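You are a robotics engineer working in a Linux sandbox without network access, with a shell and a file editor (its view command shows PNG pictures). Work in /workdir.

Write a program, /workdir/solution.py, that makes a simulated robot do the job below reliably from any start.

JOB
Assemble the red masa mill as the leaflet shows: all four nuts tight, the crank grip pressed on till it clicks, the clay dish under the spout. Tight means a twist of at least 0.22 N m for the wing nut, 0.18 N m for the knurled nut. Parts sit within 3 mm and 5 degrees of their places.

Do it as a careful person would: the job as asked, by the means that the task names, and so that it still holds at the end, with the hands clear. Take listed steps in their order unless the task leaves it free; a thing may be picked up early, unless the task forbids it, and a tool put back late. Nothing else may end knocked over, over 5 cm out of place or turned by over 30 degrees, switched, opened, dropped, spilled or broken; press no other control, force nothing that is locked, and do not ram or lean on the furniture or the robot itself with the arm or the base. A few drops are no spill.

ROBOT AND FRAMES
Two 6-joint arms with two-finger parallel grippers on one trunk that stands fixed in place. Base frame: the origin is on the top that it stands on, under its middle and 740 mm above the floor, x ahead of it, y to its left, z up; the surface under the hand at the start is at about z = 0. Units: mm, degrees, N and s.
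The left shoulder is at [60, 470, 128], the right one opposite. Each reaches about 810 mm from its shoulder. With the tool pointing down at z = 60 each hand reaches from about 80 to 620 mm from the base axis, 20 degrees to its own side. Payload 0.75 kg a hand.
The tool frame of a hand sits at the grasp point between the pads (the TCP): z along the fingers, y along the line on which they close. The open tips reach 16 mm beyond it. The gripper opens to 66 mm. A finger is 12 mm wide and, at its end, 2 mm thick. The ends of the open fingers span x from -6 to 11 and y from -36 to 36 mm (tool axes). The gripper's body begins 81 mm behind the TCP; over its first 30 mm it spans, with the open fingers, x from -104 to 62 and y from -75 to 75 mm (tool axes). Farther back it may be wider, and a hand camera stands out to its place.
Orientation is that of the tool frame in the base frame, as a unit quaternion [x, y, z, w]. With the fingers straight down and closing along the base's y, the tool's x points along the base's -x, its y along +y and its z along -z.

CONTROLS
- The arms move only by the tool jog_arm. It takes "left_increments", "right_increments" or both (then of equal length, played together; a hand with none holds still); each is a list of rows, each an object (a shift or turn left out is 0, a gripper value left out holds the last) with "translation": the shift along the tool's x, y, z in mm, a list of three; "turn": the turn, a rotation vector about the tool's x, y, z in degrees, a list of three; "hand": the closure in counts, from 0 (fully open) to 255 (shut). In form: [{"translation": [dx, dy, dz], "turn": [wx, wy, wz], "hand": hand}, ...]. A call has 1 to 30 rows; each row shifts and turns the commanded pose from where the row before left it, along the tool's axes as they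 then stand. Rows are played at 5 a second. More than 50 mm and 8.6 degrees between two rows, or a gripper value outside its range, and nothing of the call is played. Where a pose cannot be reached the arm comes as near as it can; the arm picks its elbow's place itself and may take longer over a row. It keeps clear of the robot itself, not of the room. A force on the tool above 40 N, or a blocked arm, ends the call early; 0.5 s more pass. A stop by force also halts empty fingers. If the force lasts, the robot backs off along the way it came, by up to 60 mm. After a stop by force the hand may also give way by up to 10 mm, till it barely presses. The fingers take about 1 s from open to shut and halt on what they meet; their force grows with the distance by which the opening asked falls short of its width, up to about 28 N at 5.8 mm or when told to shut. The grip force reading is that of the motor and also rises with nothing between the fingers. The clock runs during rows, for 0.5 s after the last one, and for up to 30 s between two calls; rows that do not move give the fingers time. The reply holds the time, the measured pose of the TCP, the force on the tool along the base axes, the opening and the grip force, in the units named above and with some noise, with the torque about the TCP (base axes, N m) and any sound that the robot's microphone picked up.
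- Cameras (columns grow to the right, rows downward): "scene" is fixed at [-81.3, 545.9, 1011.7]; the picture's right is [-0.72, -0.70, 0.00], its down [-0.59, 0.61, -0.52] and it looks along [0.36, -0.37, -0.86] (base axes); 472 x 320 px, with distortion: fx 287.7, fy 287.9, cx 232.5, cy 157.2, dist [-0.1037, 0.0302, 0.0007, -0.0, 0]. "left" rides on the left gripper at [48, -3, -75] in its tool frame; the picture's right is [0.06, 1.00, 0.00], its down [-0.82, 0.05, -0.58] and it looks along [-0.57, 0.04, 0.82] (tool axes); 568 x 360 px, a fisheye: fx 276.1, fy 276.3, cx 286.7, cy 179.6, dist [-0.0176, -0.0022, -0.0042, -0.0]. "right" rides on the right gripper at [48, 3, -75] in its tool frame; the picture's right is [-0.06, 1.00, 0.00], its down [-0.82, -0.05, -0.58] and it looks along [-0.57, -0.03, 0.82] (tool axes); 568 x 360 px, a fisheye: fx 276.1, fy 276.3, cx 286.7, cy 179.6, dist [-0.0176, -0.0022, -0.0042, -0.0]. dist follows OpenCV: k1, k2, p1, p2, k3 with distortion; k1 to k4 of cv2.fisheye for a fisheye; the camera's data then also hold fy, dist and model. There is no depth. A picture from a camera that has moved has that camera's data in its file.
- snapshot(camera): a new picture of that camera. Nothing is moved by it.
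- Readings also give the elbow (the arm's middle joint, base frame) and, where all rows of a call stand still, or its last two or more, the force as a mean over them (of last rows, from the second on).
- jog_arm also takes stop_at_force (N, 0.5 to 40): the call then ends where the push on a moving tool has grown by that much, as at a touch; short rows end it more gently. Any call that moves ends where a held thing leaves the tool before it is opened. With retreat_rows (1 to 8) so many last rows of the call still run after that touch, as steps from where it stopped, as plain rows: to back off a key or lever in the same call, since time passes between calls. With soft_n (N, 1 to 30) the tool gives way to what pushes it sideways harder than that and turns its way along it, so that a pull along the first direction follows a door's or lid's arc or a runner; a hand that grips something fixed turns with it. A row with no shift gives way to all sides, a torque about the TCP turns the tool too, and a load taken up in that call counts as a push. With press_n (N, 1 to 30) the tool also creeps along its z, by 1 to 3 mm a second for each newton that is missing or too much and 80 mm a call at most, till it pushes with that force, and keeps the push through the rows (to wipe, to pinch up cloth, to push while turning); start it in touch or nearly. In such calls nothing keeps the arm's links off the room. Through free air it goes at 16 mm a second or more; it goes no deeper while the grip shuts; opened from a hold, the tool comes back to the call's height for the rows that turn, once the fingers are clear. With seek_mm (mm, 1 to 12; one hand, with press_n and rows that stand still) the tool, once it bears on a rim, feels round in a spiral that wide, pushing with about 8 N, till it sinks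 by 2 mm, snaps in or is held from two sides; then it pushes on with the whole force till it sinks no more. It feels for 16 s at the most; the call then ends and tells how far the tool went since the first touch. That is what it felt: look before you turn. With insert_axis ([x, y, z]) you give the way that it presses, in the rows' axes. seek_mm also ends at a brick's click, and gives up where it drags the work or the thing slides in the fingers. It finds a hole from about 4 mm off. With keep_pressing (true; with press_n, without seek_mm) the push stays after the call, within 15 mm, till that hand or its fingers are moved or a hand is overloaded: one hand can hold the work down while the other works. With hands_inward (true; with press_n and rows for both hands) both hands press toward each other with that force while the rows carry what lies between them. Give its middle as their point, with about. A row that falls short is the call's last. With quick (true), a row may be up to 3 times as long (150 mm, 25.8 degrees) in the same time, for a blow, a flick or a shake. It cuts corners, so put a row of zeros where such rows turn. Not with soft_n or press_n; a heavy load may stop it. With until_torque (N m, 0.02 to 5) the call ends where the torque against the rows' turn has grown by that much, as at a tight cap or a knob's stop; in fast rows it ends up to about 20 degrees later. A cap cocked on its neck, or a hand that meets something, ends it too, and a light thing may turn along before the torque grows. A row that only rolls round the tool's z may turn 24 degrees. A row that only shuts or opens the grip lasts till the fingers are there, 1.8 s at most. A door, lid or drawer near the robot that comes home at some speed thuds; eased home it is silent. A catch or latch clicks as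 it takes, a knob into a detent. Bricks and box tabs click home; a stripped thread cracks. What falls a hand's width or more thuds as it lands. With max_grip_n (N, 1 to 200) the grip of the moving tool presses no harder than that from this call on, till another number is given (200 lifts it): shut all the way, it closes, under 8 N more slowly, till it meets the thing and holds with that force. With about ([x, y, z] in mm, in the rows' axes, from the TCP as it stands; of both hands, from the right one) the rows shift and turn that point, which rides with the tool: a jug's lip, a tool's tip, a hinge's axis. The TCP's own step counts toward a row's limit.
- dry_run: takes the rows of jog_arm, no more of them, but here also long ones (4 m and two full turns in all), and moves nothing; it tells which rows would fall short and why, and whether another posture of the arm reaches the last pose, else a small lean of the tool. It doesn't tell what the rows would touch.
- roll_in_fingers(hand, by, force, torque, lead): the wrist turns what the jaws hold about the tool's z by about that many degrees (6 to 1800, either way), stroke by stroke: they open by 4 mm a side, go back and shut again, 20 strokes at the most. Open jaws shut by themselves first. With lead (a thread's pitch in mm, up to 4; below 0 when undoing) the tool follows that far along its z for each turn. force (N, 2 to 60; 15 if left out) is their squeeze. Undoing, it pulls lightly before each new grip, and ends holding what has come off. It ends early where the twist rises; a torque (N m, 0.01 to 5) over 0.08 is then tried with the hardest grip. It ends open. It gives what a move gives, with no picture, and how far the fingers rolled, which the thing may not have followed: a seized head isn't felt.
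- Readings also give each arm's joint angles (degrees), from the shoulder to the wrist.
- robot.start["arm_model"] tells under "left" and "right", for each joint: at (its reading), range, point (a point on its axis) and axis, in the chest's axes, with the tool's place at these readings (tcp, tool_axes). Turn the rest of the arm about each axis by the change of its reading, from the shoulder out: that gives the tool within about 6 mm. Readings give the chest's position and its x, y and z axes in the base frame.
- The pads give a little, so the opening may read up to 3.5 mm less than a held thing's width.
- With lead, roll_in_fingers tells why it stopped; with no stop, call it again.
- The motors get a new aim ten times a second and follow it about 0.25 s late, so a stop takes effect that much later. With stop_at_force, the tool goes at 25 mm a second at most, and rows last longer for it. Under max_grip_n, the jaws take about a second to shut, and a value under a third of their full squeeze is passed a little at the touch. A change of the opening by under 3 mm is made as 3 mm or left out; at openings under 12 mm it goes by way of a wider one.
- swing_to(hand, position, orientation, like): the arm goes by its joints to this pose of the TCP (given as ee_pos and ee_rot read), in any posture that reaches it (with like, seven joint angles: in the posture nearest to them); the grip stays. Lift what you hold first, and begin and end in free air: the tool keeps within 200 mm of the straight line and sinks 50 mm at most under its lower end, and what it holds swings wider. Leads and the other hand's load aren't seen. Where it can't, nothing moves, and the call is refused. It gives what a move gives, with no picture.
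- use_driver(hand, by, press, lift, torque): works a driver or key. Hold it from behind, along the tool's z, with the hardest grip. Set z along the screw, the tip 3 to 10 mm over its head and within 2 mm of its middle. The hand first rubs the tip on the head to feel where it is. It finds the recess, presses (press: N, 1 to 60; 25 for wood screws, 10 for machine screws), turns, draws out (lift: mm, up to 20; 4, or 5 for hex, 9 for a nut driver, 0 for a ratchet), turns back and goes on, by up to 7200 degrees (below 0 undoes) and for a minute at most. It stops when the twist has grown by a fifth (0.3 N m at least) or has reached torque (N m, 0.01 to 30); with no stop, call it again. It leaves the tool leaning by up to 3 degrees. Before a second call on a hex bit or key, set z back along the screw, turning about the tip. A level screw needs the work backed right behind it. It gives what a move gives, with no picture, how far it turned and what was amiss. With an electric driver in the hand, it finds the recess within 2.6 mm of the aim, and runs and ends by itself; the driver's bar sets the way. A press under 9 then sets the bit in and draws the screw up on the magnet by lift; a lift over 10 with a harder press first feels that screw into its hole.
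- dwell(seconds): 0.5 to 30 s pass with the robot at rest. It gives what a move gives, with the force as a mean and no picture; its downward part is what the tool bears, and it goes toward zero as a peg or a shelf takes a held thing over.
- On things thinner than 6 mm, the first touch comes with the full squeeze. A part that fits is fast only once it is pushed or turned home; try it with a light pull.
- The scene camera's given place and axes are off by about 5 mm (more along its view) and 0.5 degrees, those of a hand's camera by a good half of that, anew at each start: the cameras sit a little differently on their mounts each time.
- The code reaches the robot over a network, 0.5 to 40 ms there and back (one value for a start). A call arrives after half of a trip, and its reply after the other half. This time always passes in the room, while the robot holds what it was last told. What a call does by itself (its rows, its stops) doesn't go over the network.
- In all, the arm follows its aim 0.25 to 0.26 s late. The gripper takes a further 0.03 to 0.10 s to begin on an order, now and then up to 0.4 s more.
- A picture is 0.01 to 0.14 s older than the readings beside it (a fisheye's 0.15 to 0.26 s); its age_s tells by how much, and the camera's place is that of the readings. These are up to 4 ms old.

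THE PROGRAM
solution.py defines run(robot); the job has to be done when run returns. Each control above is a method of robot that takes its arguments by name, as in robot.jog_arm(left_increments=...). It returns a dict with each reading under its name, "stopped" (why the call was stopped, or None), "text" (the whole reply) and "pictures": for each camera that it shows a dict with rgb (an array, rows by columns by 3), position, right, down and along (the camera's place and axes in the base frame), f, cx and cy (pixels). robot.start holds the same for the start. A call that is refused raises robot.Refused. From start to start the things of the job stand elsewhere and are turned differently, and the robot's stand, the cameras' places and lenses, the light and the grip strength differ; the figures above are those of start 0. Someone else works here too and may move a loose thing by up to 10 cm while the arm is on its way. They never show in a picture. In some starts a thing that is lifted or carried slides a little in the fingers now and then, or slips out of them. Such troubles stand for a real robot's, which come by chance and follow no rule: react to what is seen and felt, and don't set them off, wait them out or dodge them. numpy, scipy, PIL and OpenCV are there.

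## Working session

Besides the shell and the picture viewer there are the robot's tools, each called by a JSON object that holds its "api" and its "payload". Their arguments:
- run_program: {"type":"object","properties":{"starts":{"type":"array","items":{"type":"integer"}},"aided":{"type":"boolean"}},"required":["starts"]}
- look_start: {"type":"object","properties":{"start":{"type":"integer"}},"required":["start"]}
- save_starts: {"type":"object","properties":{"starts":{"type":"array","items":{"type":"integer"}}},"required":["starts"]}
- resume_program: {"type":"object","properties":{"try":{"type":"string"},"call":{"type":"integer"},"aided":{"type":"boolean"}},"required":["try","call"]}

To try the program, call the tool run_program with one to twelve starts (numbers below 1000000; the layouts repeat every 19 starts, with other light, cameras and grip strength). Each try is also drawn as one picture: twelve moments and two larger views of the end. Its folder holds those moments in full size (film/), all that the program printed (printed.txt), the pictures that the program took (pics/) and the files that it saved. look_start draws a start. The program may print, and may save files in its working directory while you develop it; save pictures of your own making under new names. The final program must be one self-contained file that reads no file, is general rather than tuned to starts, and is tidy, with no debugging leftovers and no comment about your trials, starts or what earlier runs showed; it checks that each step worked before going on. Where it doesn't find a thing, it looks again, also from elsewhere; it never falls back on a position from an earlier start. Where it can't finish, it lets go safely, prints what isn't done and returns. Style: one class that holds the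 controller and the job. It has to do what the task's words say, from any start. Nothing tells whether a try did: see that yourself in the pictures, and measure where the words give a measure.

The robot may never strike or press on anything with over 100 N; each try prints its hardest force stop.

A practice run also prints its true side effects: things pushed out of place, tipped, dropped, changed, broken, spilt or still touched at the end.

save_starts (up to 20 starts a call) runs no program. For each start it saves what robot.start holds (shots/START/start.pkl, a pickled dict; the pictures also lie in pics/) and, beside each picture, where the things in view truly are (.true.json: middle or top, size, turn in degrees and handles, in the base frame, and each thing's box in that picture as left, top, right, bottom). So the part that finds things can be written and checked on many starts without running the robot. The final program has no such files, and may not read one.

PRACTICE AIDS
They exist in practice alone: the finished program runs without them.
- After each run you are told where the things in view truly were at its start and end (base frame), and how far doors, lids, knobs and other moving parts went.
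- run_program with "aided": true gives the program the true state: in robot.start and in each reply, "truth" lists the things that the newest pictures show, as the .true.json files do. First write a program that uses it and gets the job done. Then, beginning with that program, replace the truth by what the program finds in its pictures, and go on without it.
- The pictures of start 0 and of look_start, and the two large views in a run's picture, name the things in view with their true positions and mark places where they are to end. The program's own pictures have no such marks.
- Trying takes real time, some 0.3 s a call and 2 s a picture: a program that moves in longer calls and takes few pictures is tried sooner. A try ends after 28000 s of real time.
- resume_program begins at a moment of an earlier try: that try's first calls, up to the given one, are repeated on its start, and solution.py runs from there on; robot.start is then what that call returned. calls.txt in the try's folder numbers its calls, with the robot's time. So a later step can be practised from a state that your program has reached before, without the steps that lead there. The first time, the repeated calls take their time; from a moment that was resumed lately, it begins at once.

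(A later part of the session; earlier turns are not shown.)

```bash
cd /workdir; cat src/e_parts.py; cat src/d_arm.py
```

```text
# ----------------------------------------------------------------------------------------------
# The mill and its parts. Each has its origin in the middle of its underside, with z up.
# ----------------------------------------------------------------------------------------------

STUDS = [86.3 * direction(angle) for angle in (0, 120, 240)]
ROUND = range(0, 360, 15)
SQUARE = (0, 90, 180, 270)
CRANK_PLACE = upright(0, 0, 204.7, -90)     # in the leaflet the crank points to the right, along the bridge
PEG = np.array([110.5, 0, 21])              # the middle of the crank's peg

# Redness, blueness and lightness beside the table's, and how widely each may differ.
BRASS = (0.37, -0.5, -0.35), (0.15, 0.25, 0.6)
WOOD = (0.31, -0.16, -0.04), (0.12, 0.15, 0.3)
GREY = (0.13, 0.07, 0), (0.07, 0.09, 0.4)
BLACK = (0.1, 0.14, -0.95), (0.08, 0.1, 0.35)
BROWN = (0.57, -0.2, -0.25), (0.2, 0.17, 0.4)
RED = (0.9, 0, -0.65), (0.3, 0.15, 0.4)
TELLING = ('dish', 'gasket', 'bridge', 'bronze bush', 'nylon bush', 'block', 'upper plate', 'hopper', 'grinding plate', 'wiper',
           'crank', 'crank grip', 'knurled nut', 'worm', 'wing nut')


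def mill_shape():
    shape = Shape().turned([(11, 47), (11, 61), (59.8, 61), (59.8, 89.8), (70, 89.8), (70, 92.8), (75, 92.8), (74, 89.8),
                            (74, 50), (40, 50), (40, 8.2)], rings=(1, 3, 6, 8), flanks=(7,))
    for stud in STUDS:
        shape.turned([(0, 116), (2.8, 116), (2.8, 89.1)], stud[:2], rings=(1,))
        shape.turned([(0, 89.1), (13.2, 89.1), (13.2, 75), (0, 75)], stud[:2], rings=(1,))
    for side in (1, -1):
        shape.turned([(0, 198.7), (4, 198.7), (4, 180.7), (7.3, 180.7), (7.3, 23), (13, 23), (13, 8.2)], (0, side * 108.3),
                     rings=(1, 3), flanks=(1, 3))
        shape.box((-11.9, side * 121.7, 0), (11.9, side * 142.1, 6.1))
    return shape.box((-51.4, -121.7, 0), (51.4, 121.7, 8.2)).box((-103, -30, 50), (-66, 30, 74), edges='')


def block_shape():
    return Shape().box((-69, -34.8, 0), (30, 34.8, 27)).box((-53.6, -24.4, 27), (-43.4, 24.4, 36.5))


def bush_shape(flange, body, length):
    profile = [(6.2, 0), (body, 0), (body, length), (flange, length), (flange, length + 10), (7.5, length + 10),
               (6.2, length + 8.7), (6.2, 0)]
    return Shape().turned(profile, rings=(1, 3, 4, 6), flanks=(1, 3))


def spindle_shape():
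    shape = Shape().turned([(0, 182), (2.9, 182), (2.9, 166.4)], rings=(1,))
    shape.turned([(0, 153.2), (6, 153.2), (6, 90)], rings=(1,)).turned([(0, 0), (6, 0), (6, 20)], rings=(1,))
    shape.box((-7, -7, 20), (7, 7, 87.5), edges='z').square(14, 87.5)
    return shape.box((-4.1, -4.1, 153.2), (4.1, 4.1, 166.4), edges='z').square(8.2, 166.4)


def wiper_shape():
    shape = Shape().turned([(0, 9), (16.2, 9), (16.2, 18), (0, 18)]).square(14.4, 18)
    for angle in SQUARE:
        shape.box((16.5, -1.7, 0), (56, 1.7, 18), upright(0, 0, 0, angle))
    return shape


def plate_shape():
    return Shape().turned([(0, 0), (50, 0), (50, 10), (14.8, 10), (14.8, 24), (0, 24)], rings=(1, 2, 4)).square(14.4, 24)


def worm_shape():
    shape = Shape().turned([(0, 0), (12.4, 0), (12.4, 34), (0, 34)], rings=(2,), flanks=()).square(14.2, 34)
    return shape.turned([(12.4, 1), (16.5, 2), (16.5, 28), (12.4, 30)], rings=(), flanks=())


def upper_shape():
    shape = Shape().turned([(20.7, 0), (73.5, 0), (73.5, 10), (26.5, 10), (26.5, 30), (20.7, 30), (20.7, 0)],
                           rings=(1, 2, 4, 5), flanks=(3,))
    for stud in STUDS:
        shape.turned([(3.6, 0), (11.6, 0), (11.6, 10), (3.6, 10), (3.6, 0)], stud[:2], rings=(2, 3), flanks=())
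    return shape


def wing_nut_shape():
    shape = Shape().turned([(3.1, 0), (6.8, 0), (6.8, 10.3), (3.1, 10.3), (3.1, 0)], rings=(1, 2, 3), flanks=(1,))
    wing = np.array([(6.8, 0, 2.8), (11.8, 0, 5.8), (16.3, 0, 11.3), (16.3, 0, 16.6), (14.5, 0, 18.4), (8.9, 0, 18.4),
                     (6.8, 0, 10.3)])
    for end in (1, -1):
        faces = [wing * (end, 1, 1) + (0, side, 0) for side in (1.8, -1.8)]
        shape.path(*faces[0]).path(*faces[1]).path(faces[0][3], faces[1][3]).solid(np.vstack(faces))
    return shape


def bridge_shape():
    shape = Shape().turned([(10.3, 0), (18.5, 0), (18.5, 14), (11.3, 14), (10.3, 13), (10.3, 0)], rings=(1, 2, 4), flanks=(1,))
    for end in (1, -1):
        shape.turned([(4.3, 0), (11.9, 0), (11.9, 14), (5.3, 14), (4.3, 13), (4.3, 0)], (end * 108, 0), (1, 2, 4), (1,))
        shape.box((end * 15, -9, 1), (end * 100, 9, 12.5), edges='x')
    return shape


def crank_shape():
    shape = Shape().turned([(0, 0), (14, 0), (14, 14), (0, 14)]).square(8.6, 14).box((12, -6.6, 0), (100, 6.6, 8.2), edges='x')
    return shape.turned([(0, 0), (12.4, 0), (12.4, 8.9), (3.6, 8.9), (3.6, 29.5), (0, 29.5)], (110.5, 0), rings=(1, 2, 4))


def ring_shape(inner, outer, height):
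    return Shape().turned([(inner, 0), (outer, 0), (outer, height), (inner, height), (inner, 0)], rings=(1, 2, 3), flanks=())


def hopper_shape():
    return Shape().turned([(27, 0), (30, 0), (30, 20), (63, 70), (60.5, 70), (27, 20), (27, 0)], rings=(1, 3, 4, 5), flanks=(1, 2))


def knurled_nut_shape():
    return Shape().turned([(0, 0), (13.7, 0), (13.7, 13), (8, 16), (0, 17)], rings=(1, 2), flanks=(1,))


def grip_shape():
    return Shape().turned([(0, 0), (11.6, 0), (11.7, 23), (13.9, 33.3), (9, 42), (0, 42)], rings=(1, 3, 4), flanks=(1, 2, 3))


def dish_shape():
    return Shape().turned([(0, 0), (34, 0), (46, 10), (55, 39), (52, 39), (43, 12), (32, 4), (0, 4)], rings=(2, 3, 4), flanks=(2,))


Grip = collections.namedtuple('Grip', 'cost tool width')


def holds(width, point, leans, azimuths=(0,), spins=ROUND, slant=0, cost=0):
    """Grips whose fingertips reach down to a point, with a cost that grows along the list of leans."""
    grips = []
    for (rank, lean), azimuth, spin in itertools.product(enumerate(leans), azimuths, spins):
        pinch = pose(point + UP * (4 * np.cos(lean * DEG) + 5 * abs(np.sin(lean * DEG))), tool_axes(azimuth, lean))
        tipped = pose(point, rotation((slant * DEG, 0, 0))) @ pose(np.negative(point))
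        grips.append(Grip(cost + rank / 2, upright(0, 0, 0, spin) @ tipped @ pinch @ inverse(PINCH), width))
    return grips


@dataclasses.dataclass(eq=False, repr=False)
class Thing:
    """A part: its looks, how it is held and fitted, and its place in the base frame or in a hand."""

    name: str
    shape: Shape
    colour: tuple
    period: float = 0           # the turn after which it looks the same; 0 if it is round
    grips: list = ()
    onto: str = 'mill'          # what it is fitted to
    seat: np.ndarray = None     # its place on that
    turns: tuple = ROUND        # the turns at which it fits its seat
    gates: tuple = ()           # heights over the seat at which it enters a narrow fit
    perch: float = 0            # the height over the seat at which it rests before it is screwed or pressed home
    drop: float = 0             # how far above the seat the fingers may have to let go
    rest: float = 0             # its height as it lies ready
    stand: tuple = None         # what it lies ready on, and where on that
    place: np.ndarray = None
    holder: Arm = None
    way: 'Way' = None           # how it is being brought to its seat
    turn: float = 0
    seated: bool = False

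    def __post_init__(self):
        self.fine, self.coarse = self.shape.cloud(3), self.shape.cloud(8)
        self.size = np.linalg.norm(self.coarse, axis=1).max()

    def where(self):
        return self.place if self.holder is None else self.holder.tool() @ self.place


def make_things():
    """The mill, the block that the spindle stands in, and the parts in the order of the leaflet."""
    any_lean, steep = (0, 10, -10, 20, -20, 30, 40, 45), (-45, -40, 45, 50, -50, 40, 35, 55, 30, 20)
    wing_nut_grips = [grip for spin in (0, 15, -15, 30, -30, 45, -45)
                      for grip in holds(13, (0, 0, 3), any_lean, (0, 180), (spin,), cost=(spin / 25) ** 2)]
    crank_grips = [grip for x in (26, 50, 80) for grip in holds(13, (x, 0, 3), any_lean, (0, 180), (0,), cost=x / 13 - 2)]
    return [
        Thing('mill', mill_shape(), RED, 360),
        Thing('block', block_shape(), WOOD, 360),
        Thing('bronze bush', bush_shape(15.7, 10.6, 12), BRASS, 0, holds(31, (0, 0, 15), any_lean),
              'mill', upright(0, 0, 49), gates=(12,)),
        Thing('spindle', spindle_shape(), GREY, 90, holds(13, (0, 0, 72), (55, 50, 60, 65), spins=SQUARE),
              'mill', upright(0, 0, 49, 28), SQUARE, (21.5,), stand=('block', upright(0, 0, 7))),
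        Thing('wiper', wiper_shape(), GREY, 90, holds(31, (0, 0, 9), steep, (45,), SQUARE),
              'spindle', upright(0, 0, 14), SQUARE, (139, 74), drop=50),
        Thing('grinding plate', plate_shape(), GREY, 90, holds(29, (0, 0, 13), steep),
              'spindle', upright(0, 0, 32), SQUARE, (121, 56), drop=40),
        Thing('worm', worm_shape(), GREY, 90, holds(32, (0, 0, 17), steep),
              'spindle', upright(0, 0, 56), SQUARE, (97, 32), drop=20),
        Thing('gasket', ring_shape(59.8, 69.5, 4), BROWN, 0, holds(9, (0, 64.6, -1), any_lean, (0, 180)),
              'mill', upright(0, 0, 90), drop=10, rest=14),
        Thing('upper plate', upper_shape(), GREY, 120, holds(53, (0, 0, 14), steep),
              'mill', upright(0, 0, 94), (0, 120, 240), (45, 22)),
        *(Thing('wing nut', wing_nut_shape(), BRASS, 180, wing_nut_grips,
                'mill', pose(stud + UP * 104), gates=(12,), perch=6) for stud in STUDS),
        Thing('hopper', hopper_shape(), GREY, 0, holds(2, (0, 52.8, 56.7), (0, 10, -10), (0, 180), slant=-33.5),
              'mill', upright(0, 0, 104), gates=(20,)),
        Thing('bridge', bridge_shape(), RED, 180, holds(36, (0, 0, 4), any_lean, spins=(0, 180))
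              + holds(36, (0, 0, 4), any_lean, spins=(-30, 30, 150, 210), cost=2),
              'mill', upright(0, 0, 180.2, 90), (0, 180), (18,)),
        Thing('nylon bush', bush_shape(14.7, 9.6, 14), BLACK, 0, holds(29, (0, 0, 17), any_lean),
              'spindle', upright(0, 0, 131.2), gates=(34.7, 21.3, 14)),
        Thing('crank', crank_shape(), GREY, 360, crank_grips + holds(7, (110.5, 0, 12), any_lean, range(0, 360, 30), (0,), cost=6),
              'spindle', upright(0, 0, 155.7), SQUARE, (26.3, 10.7)),
        Thing('washer', ring_shape(3.4, 11.9, 3), GREY, 0, holds(23, (0, 0, -2), any_lean),
              'spindle', upright(0, 0, 169.7), gates=(12.3,), drop=8, stand=('block', upright(-48.5, 0, 37))),
        Thing('knurled nut', knurled_nut_shape(), BLACK, 0, holds(27, (0, 0, 4), any_lean),
              'spindle', upright(0, 0, 172.7), gates=(9.3,), perch=5),
        Thing('crank grip', grip_shape(), BROWN, 0, holds(24, (0, 0, 16), any_lean),
              'crank', upright(110.5, 0, 8.9), gates=(20.6,)),
        Thing('dish', dish_shape(), BROWN, 0, holds(3, (0, 49.3, 25), (0, 10, 20, -10), (0, 180), slant=-17),
              'mill', upright(-120, 0, 0)),
    ]


# ----------------------------------------------------------------------------------------------
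# One arm: its joints, its errors, its hand and the room that it takes.
# ----------------------------------------------------------------------------------------------

JOINTS = [0, 1, 3, 4, 5, 6]
SAG = np.array([0, 2.8, 1.3, 3.0, 1.8, 0])                     # degrees by which a joint sags for each metre of lever
PLAY = np.array([0.12, 0.32, 0.42, 0.08, 0.2, 0.13])           # degrees by which friction holds an unloaded joint back
STIFFNESS = np.array([2.9, 3.6, 6.0, 1.5, 2.5, 0.28])          # N m for each degree that a joint lags
OPEN = 66.0
PINCH = pose((4.3, 0, 12))                                     # where the fingertips hold, in the tool frame
TIP = np.array([0.0, 0.0, 12.0])                               # the same place on the wrist's axis


def angle_about(axis, a, b):
    return np.degrees(np.arctan2(axis @ np.cross(a, b), a @ b - (a @ axis) * (b @ axis)))


def finger_edges(width):
    """The edges of the two fingers that stand out in the hand's own picture."""
    shape = Shape()
    for side in (1, -1):
        inner, outer = (np.array(corners) * (1, side, 1) + (0, side * width / 2, 0) for corners in (
            [(8.3, 0, 16), (-0.7, -0.1, 16), (-23.2, 6.25, -45.8)], [(9.4, 2.5, 14.9), (17.5, 20.3, -25.8)]))
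        shape.path(*inner).path(*outer)
    return shape


def finger_covers(width):
    """For each finger, a polygon that hides what the finger hides from the hand's own camera."""
    corners = np.array([(9.2, 0, 16), (-0.7, 0, 16), (-27, 7.3, -56), (10, 5, -80), (25, 90, -85), (31, 90, -42),
                        (22, 27, -34), (17.5, 20.3, -25.8), (9.2, 2, 16), (9.2, 0, 16)])
    polygon = np.vstack([np.linspace(a, b, 6) for a, b in zip(corners, corners[1:])])
    return [polygon * (1, side, 1) + (0, side * width / 2, 0) for side in (1, -1)]


def loft(*sections):
    """Corners of rectangles (z, least x, most x, least y, most y)."""
    return np.array([(x, y, z) for z, *span in sections for x in span[:2] for y in span[2:]], float)


FINGER = loft((16, -0.7, 9.3, 0, 2), (-26, -16, 21, 4.2, 19), (-50, -25, 28, 6.5, 27), (-81, -20, 20, 9, 27))
PALM = [loft((-81, -18, 20, -75, 75), (-104, -22, 22, -75, 75)),
        loft((-104, -28, 26, -34, 34), (-235, -32, 32, -34, 34)),
        loft((-78, 36, 60, -12, 12), (-104, 20, 62, -14, 14)),
        loft((-96, -105, -103, -23, 23), (-120, -113, -25, -23, 23), (-145, -70, -25, -23, 23))]


@functools.lru_cache(maxsize=None)
def hand_shape(width):
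    shape = Shape()
    for corners in [FINGER * (1, side, 1) + (0, side * width / 2, 0) for side in (1, -1)] + PALM:
        shape.solid(corners)
    return shape


@functools.lru_cache(maxsize=None)
def hand_cloud(width, step):
    points = hand_shape(width).cloud(step)
    return np.vstack([points[points[:, 2] > -83], hand_shape(width).cloud(2 * step)])


class Arm:
    """Kinematics from the robot's arm model, with the joint and camera errors found so far."""

    def __init__(self, side, start):
        model, chest = start['arm_model'][side], np.round(start['chest position'])
        self.side = side
        self.zero = np.array(model['at'])[JOINTS]
        self.limits = np.array(model['range'])[JOINTS]
        self.limits[[0, 2], 1] = 76, 150    # beyond these the robot refuses, to keep the arm off its own body
        self.points = np.array(model['point'])[JOINTS] + chest
        self.axes = unit(np.array(model['axis'])[JOINTS])
        along = self.axes[5] * np.sign(self.axes[5] @ model['tool_axes'][2])
        across = unit(np.cross(along, model['tool_axes'][0]))
        self.rest = pose(model['tcp'] + chest, np.transpose([np.cross(across, along), across, along]))
        self.shoulder = self.points[1]
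        self.offsets, self.bias = np.zeros(6), np.eye(4)
        self.read(start)
        self.aim, self.sag, self.load = self.joints, np.zeros(6), None
        self.given_mount = inverse(self.rest) @ camera_pose(start['pictures'][side])
        self.mount = self.given_mount

    def read(self, reply):
        side = self.side
        self.reading = pose(reply[side + '_ee_pos'], Rotation.from_quat(reply[side + '_ee_rot']).as_matrix())
        self.joints = self.matched(np.array(reply[side + '_joint angles'])[JOINTS], 0.06, self.reading, 0.06)
        self.width = reply[side + '_width']

    def matched(self, joints, joint_error, reading, turn_error):
        """The joints that agree best with both their own rough readings and that of the tool."""
        tool = self.forward(joints)
        moves = adjoint(inverse(tool)) @ self.twists(joints)
        weight = np.linalg.inv(spread(0.1, 0.1, 0.1, turn_error, turn_error, turn_error))
        return joints + np.linalg.solve(moves.T @ weight @ moves + np.eye(6) / joint_error ** 2,
                                        moves.T @ weight @ to_twist(inverse(tool) @ reading))

    def chain(self, joints):
        frames = [np.eye(4)]
        for point, axis, angle in zip(self.points, self.axes, (joints - self.zero) * DEG):
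            turn = rotation(axis * angle)
            frames.append(frames[-1] @ pose(point - turn @ point, turn))
        return frames

    def forward(self, joints):
        return self.chain(joints)[-1] @ self.rest

    def twists(self, joints):
        """Columns: the twist of the tool in the base frame for a degree of each joint."""
        columns = []
        for frame, point, axis in zip(self.chain(joints), self.points, self.axes):
            axis = frame[:3, :3] @ axis
            columns.append(np.r_[np.cross(carry(frame, point), axis), axis] * DEG)
        return np.transpose(columns)

    def solve(self, target):
        """The joints for a tool pose, with the elbow up; None where the wrist is out of reach."""
        axes, upper, fore = self.axes, self.points[2] - self.shoulder, self.points[4] - self.points[2]
        wrist = carry(target @ inverse(self.rest), self.points[4]) - self.shoulder
        bend = (wrist @ wrist - upper @ upper - fore @ fore) / (2 * np.linalg.norm(upper) * np.linalg.norm(fore))
        if abs(bend) >= 1:
            return None
        turns = np.zeros(6)
        turns[2] = np.degrees(np.arccos(bend)) - angle_about(axes[2], upper, fore)
        turns[0] = angle_about(axes[0], upper + fore, wrist)
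        waist, elbow = rotation(axes[0] * turns[0] * DEG), rotation(axes[2] * turns[2] * DEG)
        turns[1] = angle_about(axes[1], upper + elbow @ fore, waist.T @ wrist)
        hand = (waist @ rotation(axes[1] * turns[1] * DEG) @ elbow).T @ target[:3, :3]
        pitch = np.degrees(np.arccos(np.clip(unit(fore) @ hand[:, 2], -1, 1)))
        turns[4] = pitch - angle_about(axes[4], fore, self.rest[:3, 2])
        pitched = rotation(axes[4] * turns[4] * DEG) @ self.rest[:3, :3]
        turns[3] = angle_about(axes[3], pitched[:, 2], hand[:, 2])
        turns[5] = angle_about(axes[5], self.rest[:3, 0], self.rest[:3, :3] @ pitched.T
                               @ rotation(-axes[3] * turns[3] * DEG) @ hand[:, 0])
        return wrap(self.zero + turns)

    def tool(self, joints=None):
        """Where the tool truly is at these joint readings."""
        return self.forward((self.joints if joints is None else joints) + self.offsets) @ self.bias

    def joints_for(self, tool, margin=2.0):
        """The joint readings at which the tool is truly at this pose; None unless well within reach."""
        joints = self.solve(tool @ inverse(self.bias))
        if joints is None:
            return None
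        joints = joints - self.offsets
        inside = (joints > self.limits[:, 0] + margin) & (joints < self.limits[:, 1] - margin)
        return joints if inside.all() and joints[2] > 18 + margin and joints[4] > 10 + margin else None

    def levers(self, joints, points):
        """Rows: how far a degree of each joint moves a point."""
        twists = self.twists(joints).T
        return twists[:, :3] + np.cross(twists[:, 3:], points)

    def lags(self, joints):
        """By how many degrees each joint sags, and by how many friction holds it back."""
        tool = self.forward(joints)
        wrist = carry(tool @ inverse(self.rest), self.points[4])
        levers = self.levers(joints, [wrist] * 3 + [tool[:3, 3]] * 3)[:, 2] / DEG / 1000
        return SAG * levers + self.sag, PLAY + (0, 1.6, 0, 0, 0, 0) * abs(levers)

    def lead_for(self, force, point):
        """By how much the aims have to lead the joints to push with a force at a point."""
        return self.levers(self.joints, point) @ force / DEG / 1000 / STIFFNESS

    def links(self, joints):
        """Points along the middle of the forearm and the upper arm."""
        frames = self.chain(joints + self.offsets)
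        elbow, wrist = carry(frames[2], self.points[2]), carry(frames[4], self.points[4])
        return np.vstack([np.linspace(wrist, elbow, 16), np.linspace(elbow, self.shoulder, 16)])

    def cloud(self, joints):
        """Points on and around the whole arm."""
        ball = unit(list(itertools.product((-1, 0, 1), repeat=3)))
        links = np.vstack([self.links(joints), np.linspace(self.shoulder, self.shoulder * (1, 1, 0), 6)])
        hand = carry(self.tool(joints), hand_cloud(round(self.width), 10))
        return np.vstack([(hand[:, None] + 14 * ball[::2]).reshape(-1, 3), (links[:, None] + 50 * ball).reshape(-1, 3)])
```

```bash
cd /workdir; cat src/c_view.py; cat tools/devjob.py; cat tools/exp.py; cat solution.py
```

```text
# ----------------------------------------------------------------------------------------------
# Pictures: fitting a shape's edges to those in a hand camera's picture.
# ----------------------------------------------------------------------------------------------

class Fit:
    """A pose in the camera's frame, what the edges tell about a twist of it, and how well they match."""

    def __init__(self, place, information, pull, support, points):
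        self.place, self.information, self.pull, self.support, self.points = place, information, pull, support, points

    def evidence(self, expected):
        """Information and pull on a twist of the expected pose, allowing for edges that are slightly off."""
        middle, size = self.points.mean(0), np.sqrt(self.points.var(0).sum())
        sight = (inverse(self.place)[:3, 3] - middle) * 0.2 / size
        floor = spread(0.15, 0.15, 0.15, *[0.15 / size / DEG] * 3)
        floor[:3, :3] += np.outer(sight, sight)
        about = adjoint(pose(middle))
        soften = np.linalg.inv(np.eye(6) + self.information @ about @ floor @ about.T)
        return soften @ self.information, soften @ (self.information @ to_twist(inverse(expected) @ self.place) + self.pull)


def camera_pose(picture):
    axes = np.array([picture['right'], picture['down'], picture['along']]).T
    return pose(picture['position'], Rotation.from_matrix(axes).as_matrix())


def doubled_edges(dx, dy):
    """From the slopes of three colours: how clear the edge is at each pixel, as a vector at twice its angle."""
    xx, yy, xy = (cv2.transform(a * b, np.ones((1, 3))) for a, b in ((dx, dx), (dy, dy), (dx, dy)))
    return np.dstack([xx - yy, 2 * xy]) / (xx + yy + 0.05 ** 2)[..., None]


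class View:
    """One fisheye picture with its edges, and the arm and joints that it was taken with."""

    def __init__(self, picture, arm, joints):
        self.arm, self.joints = arm, joints
        self.focus = np.array([picture['f'], picture['fy']])
        self.centre = np.array([picture['cx'], picture['cy']])
        self.lens = np.array(picture['dist'], float)
        self.rgb = np.asarray(picture['rgb'])
        self.open = np.zeros(self.rgb.shape[:2], np.uint8)
        cv2.circle(self.open, tuple(int(c) for c in self.centre), 288, 1, -1)
        self.open[:2] = self.open[-2:] = self.open[:, :2] = self.open[:, -2:] = 0

    def image(self):
        return cv2.GaussianBlur(self.rgb.astype(np.float32), (0, 0), 0.7)

    @functools.lru_cache(maxsize=4)
    def slopes(self):
        """The change of each colour along rows and columns, as a share of the brightness there."""
        image = self.image()
        level = cv2.GaussianBlur(image.mean(2), (0, 0), 2)[..., None] + 20
        return [cv2.Scharr(image, -1, *way) / 32 / level for way in ((1, 0), (0, 1))]

    def eye(self):
        """The camera's pose in the base frame."""
        return self.arm.tool(self.joints) @ self.arm.mount

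    def project(self, points):
        off = np.hypot(points[..., 0], points[..., 1]) + 1e-9
        t = np.arctan2(off, points[..., 2])
        bent = t * (1 + t * t * np.polyval(self.lens[::-1], np.minimum(t * t, 1.7)))
        return self.centre + self.focus * points[..., :2] * (bent / off)[..., None]

    def rays(self, pixels):
        flat = (np.atleast_2d(pixels) - self.centre) / self.focus
        t = bent = np.linalg.norm(flat, axis=1) + 1e-9
        for _ in range(5):
            t = bent / (1 + t * t * np.polyval(self.lens[::-1], t * t))
        return np.c_[flat * (np.sin(t) / bent)[:, None], np.cos(t)]

    def spot(self, pixel, height):
        """The point at this height that a pixel shows."""
        eye = self.eye()
        ray = eye[:3, :3] @ self.rays(pixel)[0]
        return eye[:3, 3] + ray * (height - eye[2, 3]) / min(ray[2], -0.05)

    @staticmethod
    def at(image, pixels, mode=cv2.INTER_LINEAR):
        grid = np.asarray(pixels, np.float32)
        if grid.ndim == 3:
            return cv2.remap(image, grid, None, mode)
        if not len(grid):
            return np.zeros((0,) + image.shape[2:], image.dtype)
        return cv2.remap(image, grid[:, None], None, mode)[:, 0]

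    def shows(self, points):
        return (self.at(self.open, self.project(points), cv2.INTER_NEAREST) > 0) & (points[..., 2] > 0)

    def cover(self, points):
        """Leaves out what lies behind a polygon of points in the camera's frame."""
        polygon = np.round(self.project(points)).astype(np.int32)
        cv2.fillPoly(self.open, [polygon], 0)
        cv2.polylines(self.open, [polygon], True, 0, 4)

    def blot(self, points):
        """Leaves out what lies behind a dense cloud of points in the camera's frame."""
        columns, rows = np.round(self.project(points[self.shows(points)])).astype(int).T
        dots = np.zeros_like(self.open)
        dots[rows, columns] = 1
        self.open &= 1 - cv2.erode(cv2.dilate(dots, np.ones((9, 9))), np.ones((7, 7)))

    @functools.lru_cache(maxsize=4)
    def directions(self, blur):
        """Edge strength with its doubled angle as two channels, so that clutter averages out."""
        return cv2.GaussianBlur(doubled_edges(*self.slopes()) * self.open[..., None], (0, 0), blur)

    def visible(self, shape, place, others=()):
        """The points and tangents of a shape's edges that this picture would show."""
        eye = inverse(place)[:3, 3]
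        points, tangents = shape.outline(eye, np.clip(np.linalg.norm(eye) / 110, 0.7, 4.0))
        seen = self.shows(carry(place, points))
        seen[seen] = ~shape.hides(points[seen], eye)
        for other, its_place in others:
            into = inverse(its_place)
            seen[seen] = ~other.hides(carry(into @ place, points[seen]), into[:3, 3])
        return points[seen], tangents[seen]

    def normals(self, points, tangents):
        pixels = self.project(points)
        along = unit(self.project(points + 0.1 * tangents) - pixels)
        return pixels, np.stack([-along[..., 1], along[..., 0]], -1)

    def match(self, points, tangents, reach):
        """For each edge point: pixels to the picture's edge, a weight, and how a twist moves it."""
        pixels, normal = self.normals(points, tangents)
        steps = np.arange(-reach, reach + 0.01, 0.5)
        grid = pixels[:, None] + steps[None, :, None] * normal[:, None]
        x, y = (self.at(slope, grid, cv2.INTER_CUBIC) for slope in self.slopes())
        across = np.linalg.norm(x * normal[:, None, :1] + y * normal[:, None, 1:], axis=2)
        along = np.linalg.norm(x * normal[:, None, 1:] - y * normal[:, None, :1], axis=2)
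        strength = np.maximum(across - along, 0) * self.at(self.open, grid, cv2.INTER_NEAREST)
        strength = (strength ** 2 / (strength ** 2 + 0.04 ** 2))[:, 1:-1]
        strength *= (across[:, 1:-1] >= across[:, :-2]) & (across[:, 1:-1] > across[:, 2:])
        best, each = (strength * np.exp(-2 * (steps[1:-1] / reach) ** 2)).argmax(1), np.arange(len(points))
        before, top, after = (across[each, best + i] for i in range(3))
        weight = strength[each, best]
        gap = (steps[best + 1] + 0.25 * (before - after) / np.minimum(before - 2 * top + after, -1e-9)) * (weight > 0)
        moves = ((self.project(points[:, None] + 0.05 * np.eye(3)) - pixels[:, None]) * normal[:, None]).sum(2) / 0.05
        return gap, weight, np.c_[moves, np.cross(points, moves)]

    def refine(self, points, tangents, place, expected, doubt, reaches):
        """Draws the edges onto the picture's, held back by the expected place and the doubt about it.

        The shape may be a little wider or taller than its model, so its size in the picture counts for less."""
        hold = np.linalg.inv(doubt)
        for reach in reaches:
            gap, weight, moves = self.match(carry(place, points), tangents @ place[:3, :3].T, reach)
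            moves = moves @ adjoint(place)
            trust = weight / (1 + (4 * gap / reach) ** 2) ** 2
            information, pull = moves.T @ (moves * trust[:, None]), moves.T @ (trust * gap)
            step = np.linalg.solve(information + hold, pull - hold @ to_twist(inverse(expected) @ place))
            place = place @ from_twist(step)
        gap = gap - moves @ step
        outward = np.clip((points - points.mean(0)) / (points.std(0) + 0.5), -1.5, 1.5) * moves[:, :3]
        moves = np.c_[moves, outward[:, :2].sum(1), outward[:, 2]]
        trust = trust / (1 + len(points) / 200)
        information, pull = moves.T @ (moves * trust[:, None]), moves.T @ (trust * gap)
        swelling = information[:6, 6:] @ np.linalg.inv(information[6:, 6:] + np.diag((0.15 + points.std(0)[1:] / 200) ** -2))
        return Fit(place, information[:6, :6] - swelling @ information[6:, :6], pull[:6] - swelling @ pull[6:],
                   np.mean(weight * np.exp(-0.5 * (gap / 0.7) ** 2)), points)

    def guesses(self, points, tangents, expected, doubt, keep):
        """The likeliest of many places drawn within the doubt, and how many pixels they may be off."""
        thin = slice(None, None, max(1, len(points) // 150))
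        points, tangents, root = points[thin], tangents[thin], np.linalg.cholesky(doubt)
        pixels, normal = self.normals(carry(expected, points), tangents @ expected[:3, :3].T)
        moves = np.array([self.project(carry(expected @ from_twist(0.01 * twist), points)) - pixels for twist in root.T]) / 0.01
        scatter = np.sqrt((moves ** 2).sum((0, 2)).mean())
        if scatter < 1.5:
            return [], 4
        draws = np.random.default_rng(0).normal(0, 1.3, (int(np.clip(40 * scatter ** 2, 300, 8000)), 6))
        blur = 1.0 if scatter < 8 else 2.0
        field = self.at(self.directions(blur), pixels + np.tensordot(draws, moves, 1))
        doubled = np.c_[normal[:, 0] ** 2 - normal[:, 1] ** 2, 2 * normal[:, 0] * normal[:, 1]]
        score = (field * doubled).sum(2).mean(1) - 0.002 * (draws ** 2).sum(1)
        return [expected @ from_twist(root @ draws[i]) for i in np.argsort(-score)[:keep]], 4 + 2 * blur

    def fit(self, shape, expected, doubt, others=(), keep=4):
        """Finds a shape near its expected place in the camera's frame; None if too little of it shows."""
        points, tangents = self.visible(shape, expected, others)
        if len(points) < 12:
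            return None
        doubt = doubt + spread(0.2, 0.2, 0.2, 0.1, 0.1, 0.1)
        starts, reach = self.guesses(points, tangents, expected, doubt, keep)
        best = max((self.refine(points, tangents, start, expected, doubt, (reach, reach, 4, 4, 3))
                    for start in [expected] + starts), key=lambda fit: fit.support)
        points, tangents = self.visible(shape, best.place, others)
        return self.refine(points, tangents, best.place, expected, doubt, (3, 3, 2.5)) if len(points) >= 12 else None


class Belief:
    """A Kalman filter over attributes of the arms and things: poses, or the six offsets of an arm."""

    def __init__(self, unknowns):
        self.slots = {unknown: slice(6 * i, 6 * i + 6) for i, unknown in enumerate(unknowns)}
        self.covariance = np.zeros((6 * len(unknowns),) * 2)

    def reset(self, unknown, doubt):
        slot = self.slots[unknown]
        self.covariance[slot] = self.covariance[:, slot] = 0
        self.covariance[slot, slot] = doubt

    def loosen(self, unknown, doubt):
        self.covariance[self.slots[unknown], self.slots[unknown]] += doubt

    def dependence(self, terms):
        matrix = np.zeros((6, len(self.covariance)))
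        for unknown, block in terms:
            matrix[:, self.slots[unknown]] += block
        return matrix

    def doubt(self, dependence):
        return dependence @ self.covariance @ dependence.T

    def surprise(self, dependence, information, pull):
        """By how many standard deviations this evidence would move what it is about."""
        doubt = self.doubt(dependence)
        weights = np.linalg.solve(np.eye(6) + information @ doubt, pull)
        return np.sqrt(max(weights @ doubt @ weights, 0))

    def update(self, dependence, information, pull):
        gain = self.covariance @ dependence.T @ np.linalg.inv(np.eye(6) + information @ self.doubt(dependence))
        steps, covariance = gain @ pull, self.covariance - gain @ information @ dependence @ self.covariance
        self.covariance = (covariance + covariance.T) / 2
        for (owner, name), slot in self.slots.items():
            if steps[slot].any():
                value = getattr(owner, name)
                setattr(owner, name, value + steps[slot] if value.ndim == 1 else value @ from_twist(steps[slot]))
import os; os.environ['OPENBLAS_NUM_THREADS']='1'; os.environ['OMP_NUM_THREADS']='1'
import sys,types,traceback
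exec(open('/workdir/tools/dev.py').read()); cv2.setNumThreads(0)
import io
class Counted:
    def __init__(s,robot): s._l=[]; s._r=robot; s.start=robot.start; s.Refused=robot.Refused; s.n=0; s.t=0; s.real=0; s.truth={}; s.note(robot.start)
    def note(s,r):
        s.t=r.get('time_s',s.t); w=0
        s.last=r.get('truth') or getattr(s,'_l',[]); s._l=s.last
        for t in r.get('truth') or []:
            n=t['name']
            if n=='wing nut': n+=str(w); w+=1
            s.truth[n]=t
    def __getattr__(s,name):
        def f(**kw):
            t=time.time(); s.n+=1; r=getattr(s._r,name)(**kw); s.real+=time.time()-t; s.note(r)
            for l in r.get('text','').split('\n'):
                if any(w in l.lower() for w in ('sound','click','thud','crack','heard','microph')): print(f'[{s.n} {s.t:.0f}s] SOUND',name,l[:200],[k for k in r if not k.startswith(('left','right','chest','head','text','pictures','truth','time_s','stopped'))],flush=True)
            return r
        return f
class P(pickle.Pickler):
    def persistent_id(s,o):
        if isinstance(o,Counted): return 'robot'
        if isinstance(o,type) and o.__name__ in ('Grip','Way','Arm','Thing','Shape','Belief','Dev','MillAssembler','Fit','View','Exp') : return o.__name__
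class U(pickle.Unpickler):
    def persistent_load(s,k): return s.robot if k=='robot' else globals().get(k,Dev)
def save(o,path):
    with open(path,'wb') as f: P(f).dump(o)
def load(path,robot=None):
    with open(path,'rb') as f: u=U(f); u.robot=robot; return u.load()
def fmt(p): return '%s yaw %.1f tilt %.1f'%(p[:3,3].round(1),yaw_of(p),tilt_of(p))
def describe(T):
    z=T[:3,2]; lean=np.degrees(np.arccos(-z[2])); return '%s%.0f@%.0f'%('-' if T[2,0]>0.01 else '',lean,heading(z) if lean>1 else heading(-T[:3,0]))
def tw(p): t=to_twist(p); return np.r_[t[:3],t[3:]/DEG].round(1)
class Dev(MillAssembler):
    verbose=True; keep=True
    def __init__(s,robot):
        super().__init__(Counted(robot)); s.moves=[]; s.fits=[]; s.newmill=1
    def say(s,*a): print(f'[{s.robot.n} {s.robot.t:.0f}s]',*a,flush=True); s.log('#',*a)
    def log(s,*a):
        with open('log.txt','a') as f: print(f'[{s.robot.n} {s.robot.t:.0f}s]',*a,file=f)
    def order(s,control,**kw):
        r=super().order(control,**kw)
        if control!='jog_arm' or r['stopped'] or 'sound' in r or any(w in r['text'] for w in ('click','thud','crack','reach')): s.log(control,r['stopped'],{k:v for k,v in r.items() if not k.startswith(('left_','right_','chest','head','text','pictures','truth','time_s','stopped'))},'|'.join(l for l in r['text'].split('\n') if not l.startswith(('left_','right_','chest','head','time_s')))[:500])
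        return r
    def glide(s,arm,way,pace,rest=0,lead=None):
        q0,aim0,sag0=arm.joints,arm.aim,arm.sag
        super().glide(arm,way,pace,rest,lead)
        s.moves.append((s.robot.n,arm.side,q0,aim0,sag0,way[-1],way[-2] if len(way)>1 else q0,arm.aim,arm.joints,lead is None,arm.load and arm.load.name,s.reply[arm.side+'_force'],s.reply[arm.side+'_wrist_torque']))
    def snapshot(s,arm):
        r=super().snapshot(arm); r[0]['n']=s.robot.n; return r
    def view(s,snapshot):
        v=MillAssembler.view(snapshot); v.rgb=snapshot[0]['rgb']; v.n=snapshot[0].get('n',0); return v
    def locate(s,view,thing,least=0.35,**kw):
        before=inverse(view.eye())@thing.where(); dep=s.dependence(view,thing); got=[]; orig=view.fit
        def fit(*a,**k): got.append((orig(*a,**k),a)); return got[-1][0]
        view.fit=fit; sur=[]; so=s.belief.surprise; s.belief.surprise=lambda *a:(sur.append(so(*a)),sur[-1])[1]
        try: r=super().locate(view,thing,least,**kw)
        finally: del view.fit; del s.belief.surprise
        f=got[-1][0] if got else None
        if f is None: s.log('fit',view.n,view.arm.side[0],thing.name,'hidden'); return r
        d=to_twist(inverse(before)@f.place)
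        s.log('fit',view.n,view.arm.side[0],thing.name,'OK' if r else 'REJ','sup %.2f n %d sur %.1f'%(f.support,len(f.points),sur[-1] if sur else -1),'d',np.r_[d[:3],d[3:]/DEG].round(1),'dist %.0f'%np.linalg.norm(f.place[:3,3]))
        if s.keep:
            uv=view.project(carry(f.place,f.points)); c=(uv.max(0)+uv.min(0))/2; h=max((uv.max(0)-uv.min(0)).max()/2*1.3,25)
            im=draw(view,[(uv,(255,0,255) if r else (0,0,255))],(c[0],c[1],h),400); cv2.putText(im,'%d%s %s %.2f'%(view.n,view.arm.side[0],thing.name,f.support),(4,14),0,0.5,(0,255,255))
            os.makedirs('fits',exist_ok=True); cv2.imwrite('fits/%04d_%s.jpg'%(view.n,thing.name.replace(' ','_')),im)
        return r
    def lower(s,arm,th,height,*a,**k):
        b=s.offset(th); r=super().lower(arm,th,height,*a,**k); t=lambda p:np.r_[to_twist(p)[:3],to_twist(p)[3:]/DEG].round(1)
        if height<b[2,3]: s.log('  lower',round(height,1),t(b),'->',t(s.offset(th)),np.array(s.reply[arm.side+'_force']))
        return r
    def plan(s,th):
        w=super().plan(th); s.say(th.name,th.place[:2,3].round(),w.arm.side[0],'%.1f'%w.cost,describe(s.lying(th)@w.grip.tool),'->',describe(w.goal@w.grip.tool),'drop',w.drop,'' if w.final else 'stage %s'%w.goal[:2,3]); return w
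    def grasp(s,th,way):
        try: super().grasp(th,way)
        finally: s.log('held',way.arm.width,th.holder and tw(way.grip.tool@th.place))
    def find(s,arm,th):
        s.say(' FIND',th.name); super().find(arm,th); s.say(' found',fmt(th.place))
    def enter(s,arm,th,g):
        n=len(s.moves); s.tries=0; super().enter(arm,th,g); s.say(' gate',g,'moves',len(s.moves)-n,tw(s.offset(th)))
    def descend(s,arm,th,h):
        r=super().descend(arm,th,h); s.say(' down',round(h,1),tw(s.offset(th)),s.reply[arm.side+'_force']); return r
    def inspect(s,th,h):
        r=super().inspect(th,h); s.say(' inspect',bool(r),tw(s.offset(th)),s.true(th)); return r
    def true(s,th):
        key={'spindle':'mill spindle','wiper':'masa wiper','worm':'feed worm','gasket':'ring gasket','hopper':'corn hopper','bridge':'bearing bridge','crank':'mill crank','washer':'crank washer','dish':'clay dish'}.get(th.name,th.name)
        return [(t['centre'][:2],t['foot_top_z'],t['yaw'],t['tilt']) for t in s.robot.last if t['name']==key and np.linalg.norm(th.where()[:2,3]-t['centre'][:2])<70]
    def persist(s,step):
        s.at=getattr(s,'at',0)
        if s.at: s.checkpoint('%02d'%s.at)
        ok=super().persist(step); s.at+=1; pickle.dump(s.moves,open('moves.pkl','wb')); return ok
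    def recover(s,put_back):
        s.say(' RECOVER',put_back,[(a.width,a.load and a.load.name) for a in s.arms]); super().recover(put_back)
    def steps(s):
        return list(super().steps())[getattr(s,'at',0):getattr(s,'until',99)]
    def stroke(s,arm,width,*a):
        r=super().stroke(arm,width,*a); s.log('stroke',width,'T %.2f q6 %.0f w %.1f'%(r,arm.joints[5],arm.width),np.array(s.reply[arm.side+'_force']))
        if r>0.24: s.say(' twist %.2f'%r)
        return r
    def checkpoint(s,name):
        s.absolute=s.robot.n+getattr(s,'base',0); save(s,f'ck_{name}.pkl'); s.say('ck',name,'call',s.robot.n+getattr(s,'base',0),'cpu %.0f real %.0f'%(time.process_time(),s.robot.real))
    @classmethod
    def resume(cls,robot,path):
        s=load(path,Counted(robot)); s.__class__=cls; s.reply=robot.start; s.moves=[]; s.heard=getattr(s,'heard',''); s.base=getattr(s,'absolute',0)
        for a in s.arms: a.read(robot.start)
        new=make_things(); s.draw=np.random.default_rng(0)
        for a,b in zip(s.things,new):
            for k,v in vars(b).items():
                if k not in ('place','holder','seated')+(('way','perch') if 'way' in vars(a) else ())+(('turn',) if 'turn' in vars(a) else ())+(('stand','rest') if 'gates' in vars(a) and k in ('stand','rest') and a.place is not None else ()): setattr(a,k,v)
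        return s
exec(open('/workdir/tools/devjob.py').read())
import glob,re
def start_no(): return int(re.search(r'start(\d+)',os.getcwd()).group(1))
def describe(T):
    z=T[:3,2]; lean=np.degrees(np.arccos(-z[2])); return '%s%.0f@%.0f'%('-' if T[2,0]>0.01 else '',lean,heading(z) if lean>1 else heading(-T[:3,0]))
def guard(f):
    def run(robot):
        box={}
        try: f(robot,box)
        except Exception:
            traceback.print_exc(file=sys.stdout,limit=-2)
            if 's' in box: vars(box['s']).pop('roll',0); save(box['s'],'fail.pkl')
        if 's' in box: pickle.dump(box['s'].moves,open('moves.pkl','wb'))
    return run
def tw(p): t=to_twist(p); return np.r_[t[:3],t[3:]/DEG].round(1)
def take(s,arm,th,goals,drop=0):
    for _ in range(3):
        start=s.lying(th); c,grip,goal,d=s.choose(arm,th,start,goals,drop)
        s.say(th.name,arm.side,'cost %.1f'%c,describe(start@grip),'->',describe(goal@grip),'drop',d)
        s.travel(arm,s.hover(arm,start@grip,th.width+12),th.width+12,rest=2)
        if not s.sight(arm,th): raise Trouble('not seen')
        s.say(' seen',tw(inverse(start)@th.place))
        if span(start,s.lying(th))<35: break
    s.grasp(arm,th,grip); s.say(' held w %.1f'%arm.width,tw(grip@th.place))
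    return goal,d

def begin(robot,box,path=None):
    s=box['s']=Dev.resume(robot,path or f'/workdir/v/found{start_no()}.pkl'); s.floor=0; s.keep=True
    if not getattr(s,'newmill',0): s.mill.place=raised(s.mill.place,-2); s.newmill=1
    if path is None:
        for a in s.arms: a.sag=np.zeros(6)
    return s

def take_part(s,arm,th):
    th.turn=0; base=s.seat_of(th)
    goal,d=take(s,arm,th,[spun(base,t) for t in th.turns],th.drop)
    th.turn=yaw_of(inverse(base)@goal); th.stand=None; th.let=d
    return d
def F(s,arm): return np.array(s.reply[arm.side+'_force'])
def bring(s,arm,th):
    rise=s.headroom(s.obstacles(arm),th,s.seat_of(th))
    s.travel(arm,s.seat_of(th,rise)@inverse(th.place)); s.watch(s.other(arm)); s.say('rise %.0f'%rise,s.check_hold(arm,th),tw(s.offset(th)))
def gate(s,arm,th,g):
    s.hold_over(arm,th,g+5,1.0); ok=s.check_hold(arm,th); s.hold_over(arm,th,g+3); s.say('gate',g,ok,tw(s.offset(th)),F(s,arm))
    h=s.lower(arm,th,g-6); s.say(' ->',tw(s.offset(th)),F(s,arm)); return h<g-2.5
def seat(s,arm,th,d=0):
    s.lower(arm,th,d-2 if d==0 else d,6); s.say('seat',tw(s.offset(th)),F(s,arm))
    s.let_go(arm,th,s.seat_of(th),spread(.5,.5,1,.3,.3,2)); s.say('let go',arm.width)
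def truth(s,name):
    t=s.robot.truth.get(name); return t and {k:v for k,v in t.items() if k in('middle','turn','turned','tilt','turn_deg')}
def load_view(s,path):
    import json
    p=json.load(open(path[:-4]+'.json')); p['rgb']=cv2.imread(path)[:,:,::-1]
    arm=s.left if 'left' in path.split('/')[-1] else s.right
    reading=camera_pose(p)@inverse(arm.given_mount); j=arm.solve(reading)
    return s.view((p,arm,j,arm.width)),j

def tr(s,name,cam='right',high=True):
    r=s.robot.snapshot(camera=cam)
    return [(t['centre'],t['yaw'],t['tilt'],t['foot_top_z']) for t in r['truth'] if t['name']==name and (not high or t['centre'][2]>50)]
def TQ(s,arm): return np.array(s.reply[arm.side+'_wrist_torque'])

WANT={'bronze bush':49,'mill spindle':49,'masa wiper':63,'grinding plate':81,'feed worm':105,'ring gasket':90,'upper plate':94,'corn hopper':104,'bearing bridge':180,'nylon bush':180,'mill crank':203.5,'crank washer':218,'knurled nut':221,'crank grip':211.5,'clay dish':0,'wing nut':104}
def verdict(s):
    for cam in ('left','right','scene'): s.robot.snapshot(camera=cam)
    bad=[]
    for n,t in s.robot.truth.items():
        k=n.rstrip('012')
        if k not in WANT: continue
        c=np.array(t['centre'][:2])-(395,90); r=np.hypot(*c)
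        off={'upper plate':abs(r-12.5),'mill crank':abs(r-54.5),'crank grip':abs(r-111),'wing nut':abs(r-86.5),'clay dish':np.hypot(*(c+(120,0)))}.get(k,r)
        if off>3 or abs(t['foot_top_z'][0]-WANT[k])>2.5 or t['tilt']>3 or (k=='mill crank' and abs(t['yaw']+90)>5): bad.append((n,t['centre'],t['foot_top_z'][0],t['tilt'],t['yaw']))
    return bad
def quiet(f):
    def run(robot):
        import contextlib
        box={}
        with open('out.txt','w',buffering=1) as o, contextlib.redirect_stdout(o):
            try:
                f(robot,box)
                if 'truth' in robot.start: print('VERDICT',verdict(box['s']))
            except Exception:
                traceback.print_exc(file=sys.stdout,limit=-4)
                if 's' in box: save(box['s'],'fail.pkl')
        L=open('out.txt').read().split('\n'); print(sum('Trouble' in l for l in L),'troubles;',' / '.join(l[:110] for l in L[-3:]))
    return run
exec(open('/workdir/tools/exp.py').read(),globals())
def pose_at(s,th,h,b): return s.seat_of(th,h)@upright(b[0],b[1],0,b[2])@inverse(th.place)
def go(s,arm,th,h,b,pace=4): s.slide(arm,pose_at(s,th,h,b),pace,rest=1,lead=np.zeros(6)); return s.offset(th)[2,3]
def foot(s,th):
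    s.robot.snapshot(camera='right'); return [t[1][0]-round(s.seat_of(th)[2,3]) for t in s.true(th)]
def wiggle(s,arm,th,g,b,push):
    h=go(s,arm,th,g-6,b); log=[round(float(h),1),foot(s,th)]
    for radius in (1,2,3.2):
        if h<g-5: break
        way=[arm.joints_for(pose_at(s,th,g-5,b+np.r_[radius*direction(36*i)[:2],1.6*(-1)**i]*(i<11)),0) for i in range(12)]
        s.glide(arm,way,7,rest=1,lead=arm.lead_for(-push*UP,th.where()[:3,3])); h=s.offset(th)[2,3]; log+=[round(float(h),1),foot(s,th)]
    s.say('  push',push,*log,F(s,arm),tw(s.offset(th)))
    return h
@quiet
def run(robot,box):
    n=start_no(); s=begin(robot,box,'/workdir/runs/051_start%d/ck_%s.pkl'%(n,{7:'07',10:'07',5:'08',1:'10'}[n]))
    th=s.things[s.at+1]; arm=s.fetch(th); s.bring(arm,th)
    for g in th.gates[:-1]: s.enter(arm,th,g)
    g=th.gates[-1]; rng=np.random.default_rng(1)
    for k in range(14):
        if k%2==0: b=rng.normal(0,1.1,3)*(1,1,0.5)*(k>0)
        s.hold_over(arm,th,g+5,1.0); p=th.place; s.check_hold(arm,th); s.say('trial',k,b,'shift',tw(inverse(p)@th.place))
        s.settle(arm,pose_at(s,th,g+3,b),th.place[:3,3])
        wiggle(s,arm,th,g,b,(2,5)[k%2])
        o=s.offset(th); s.slide(arm,raised(arm.tool(),g+6-o[2,3]),4,rest=1,lead=np.zeros(6))
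```

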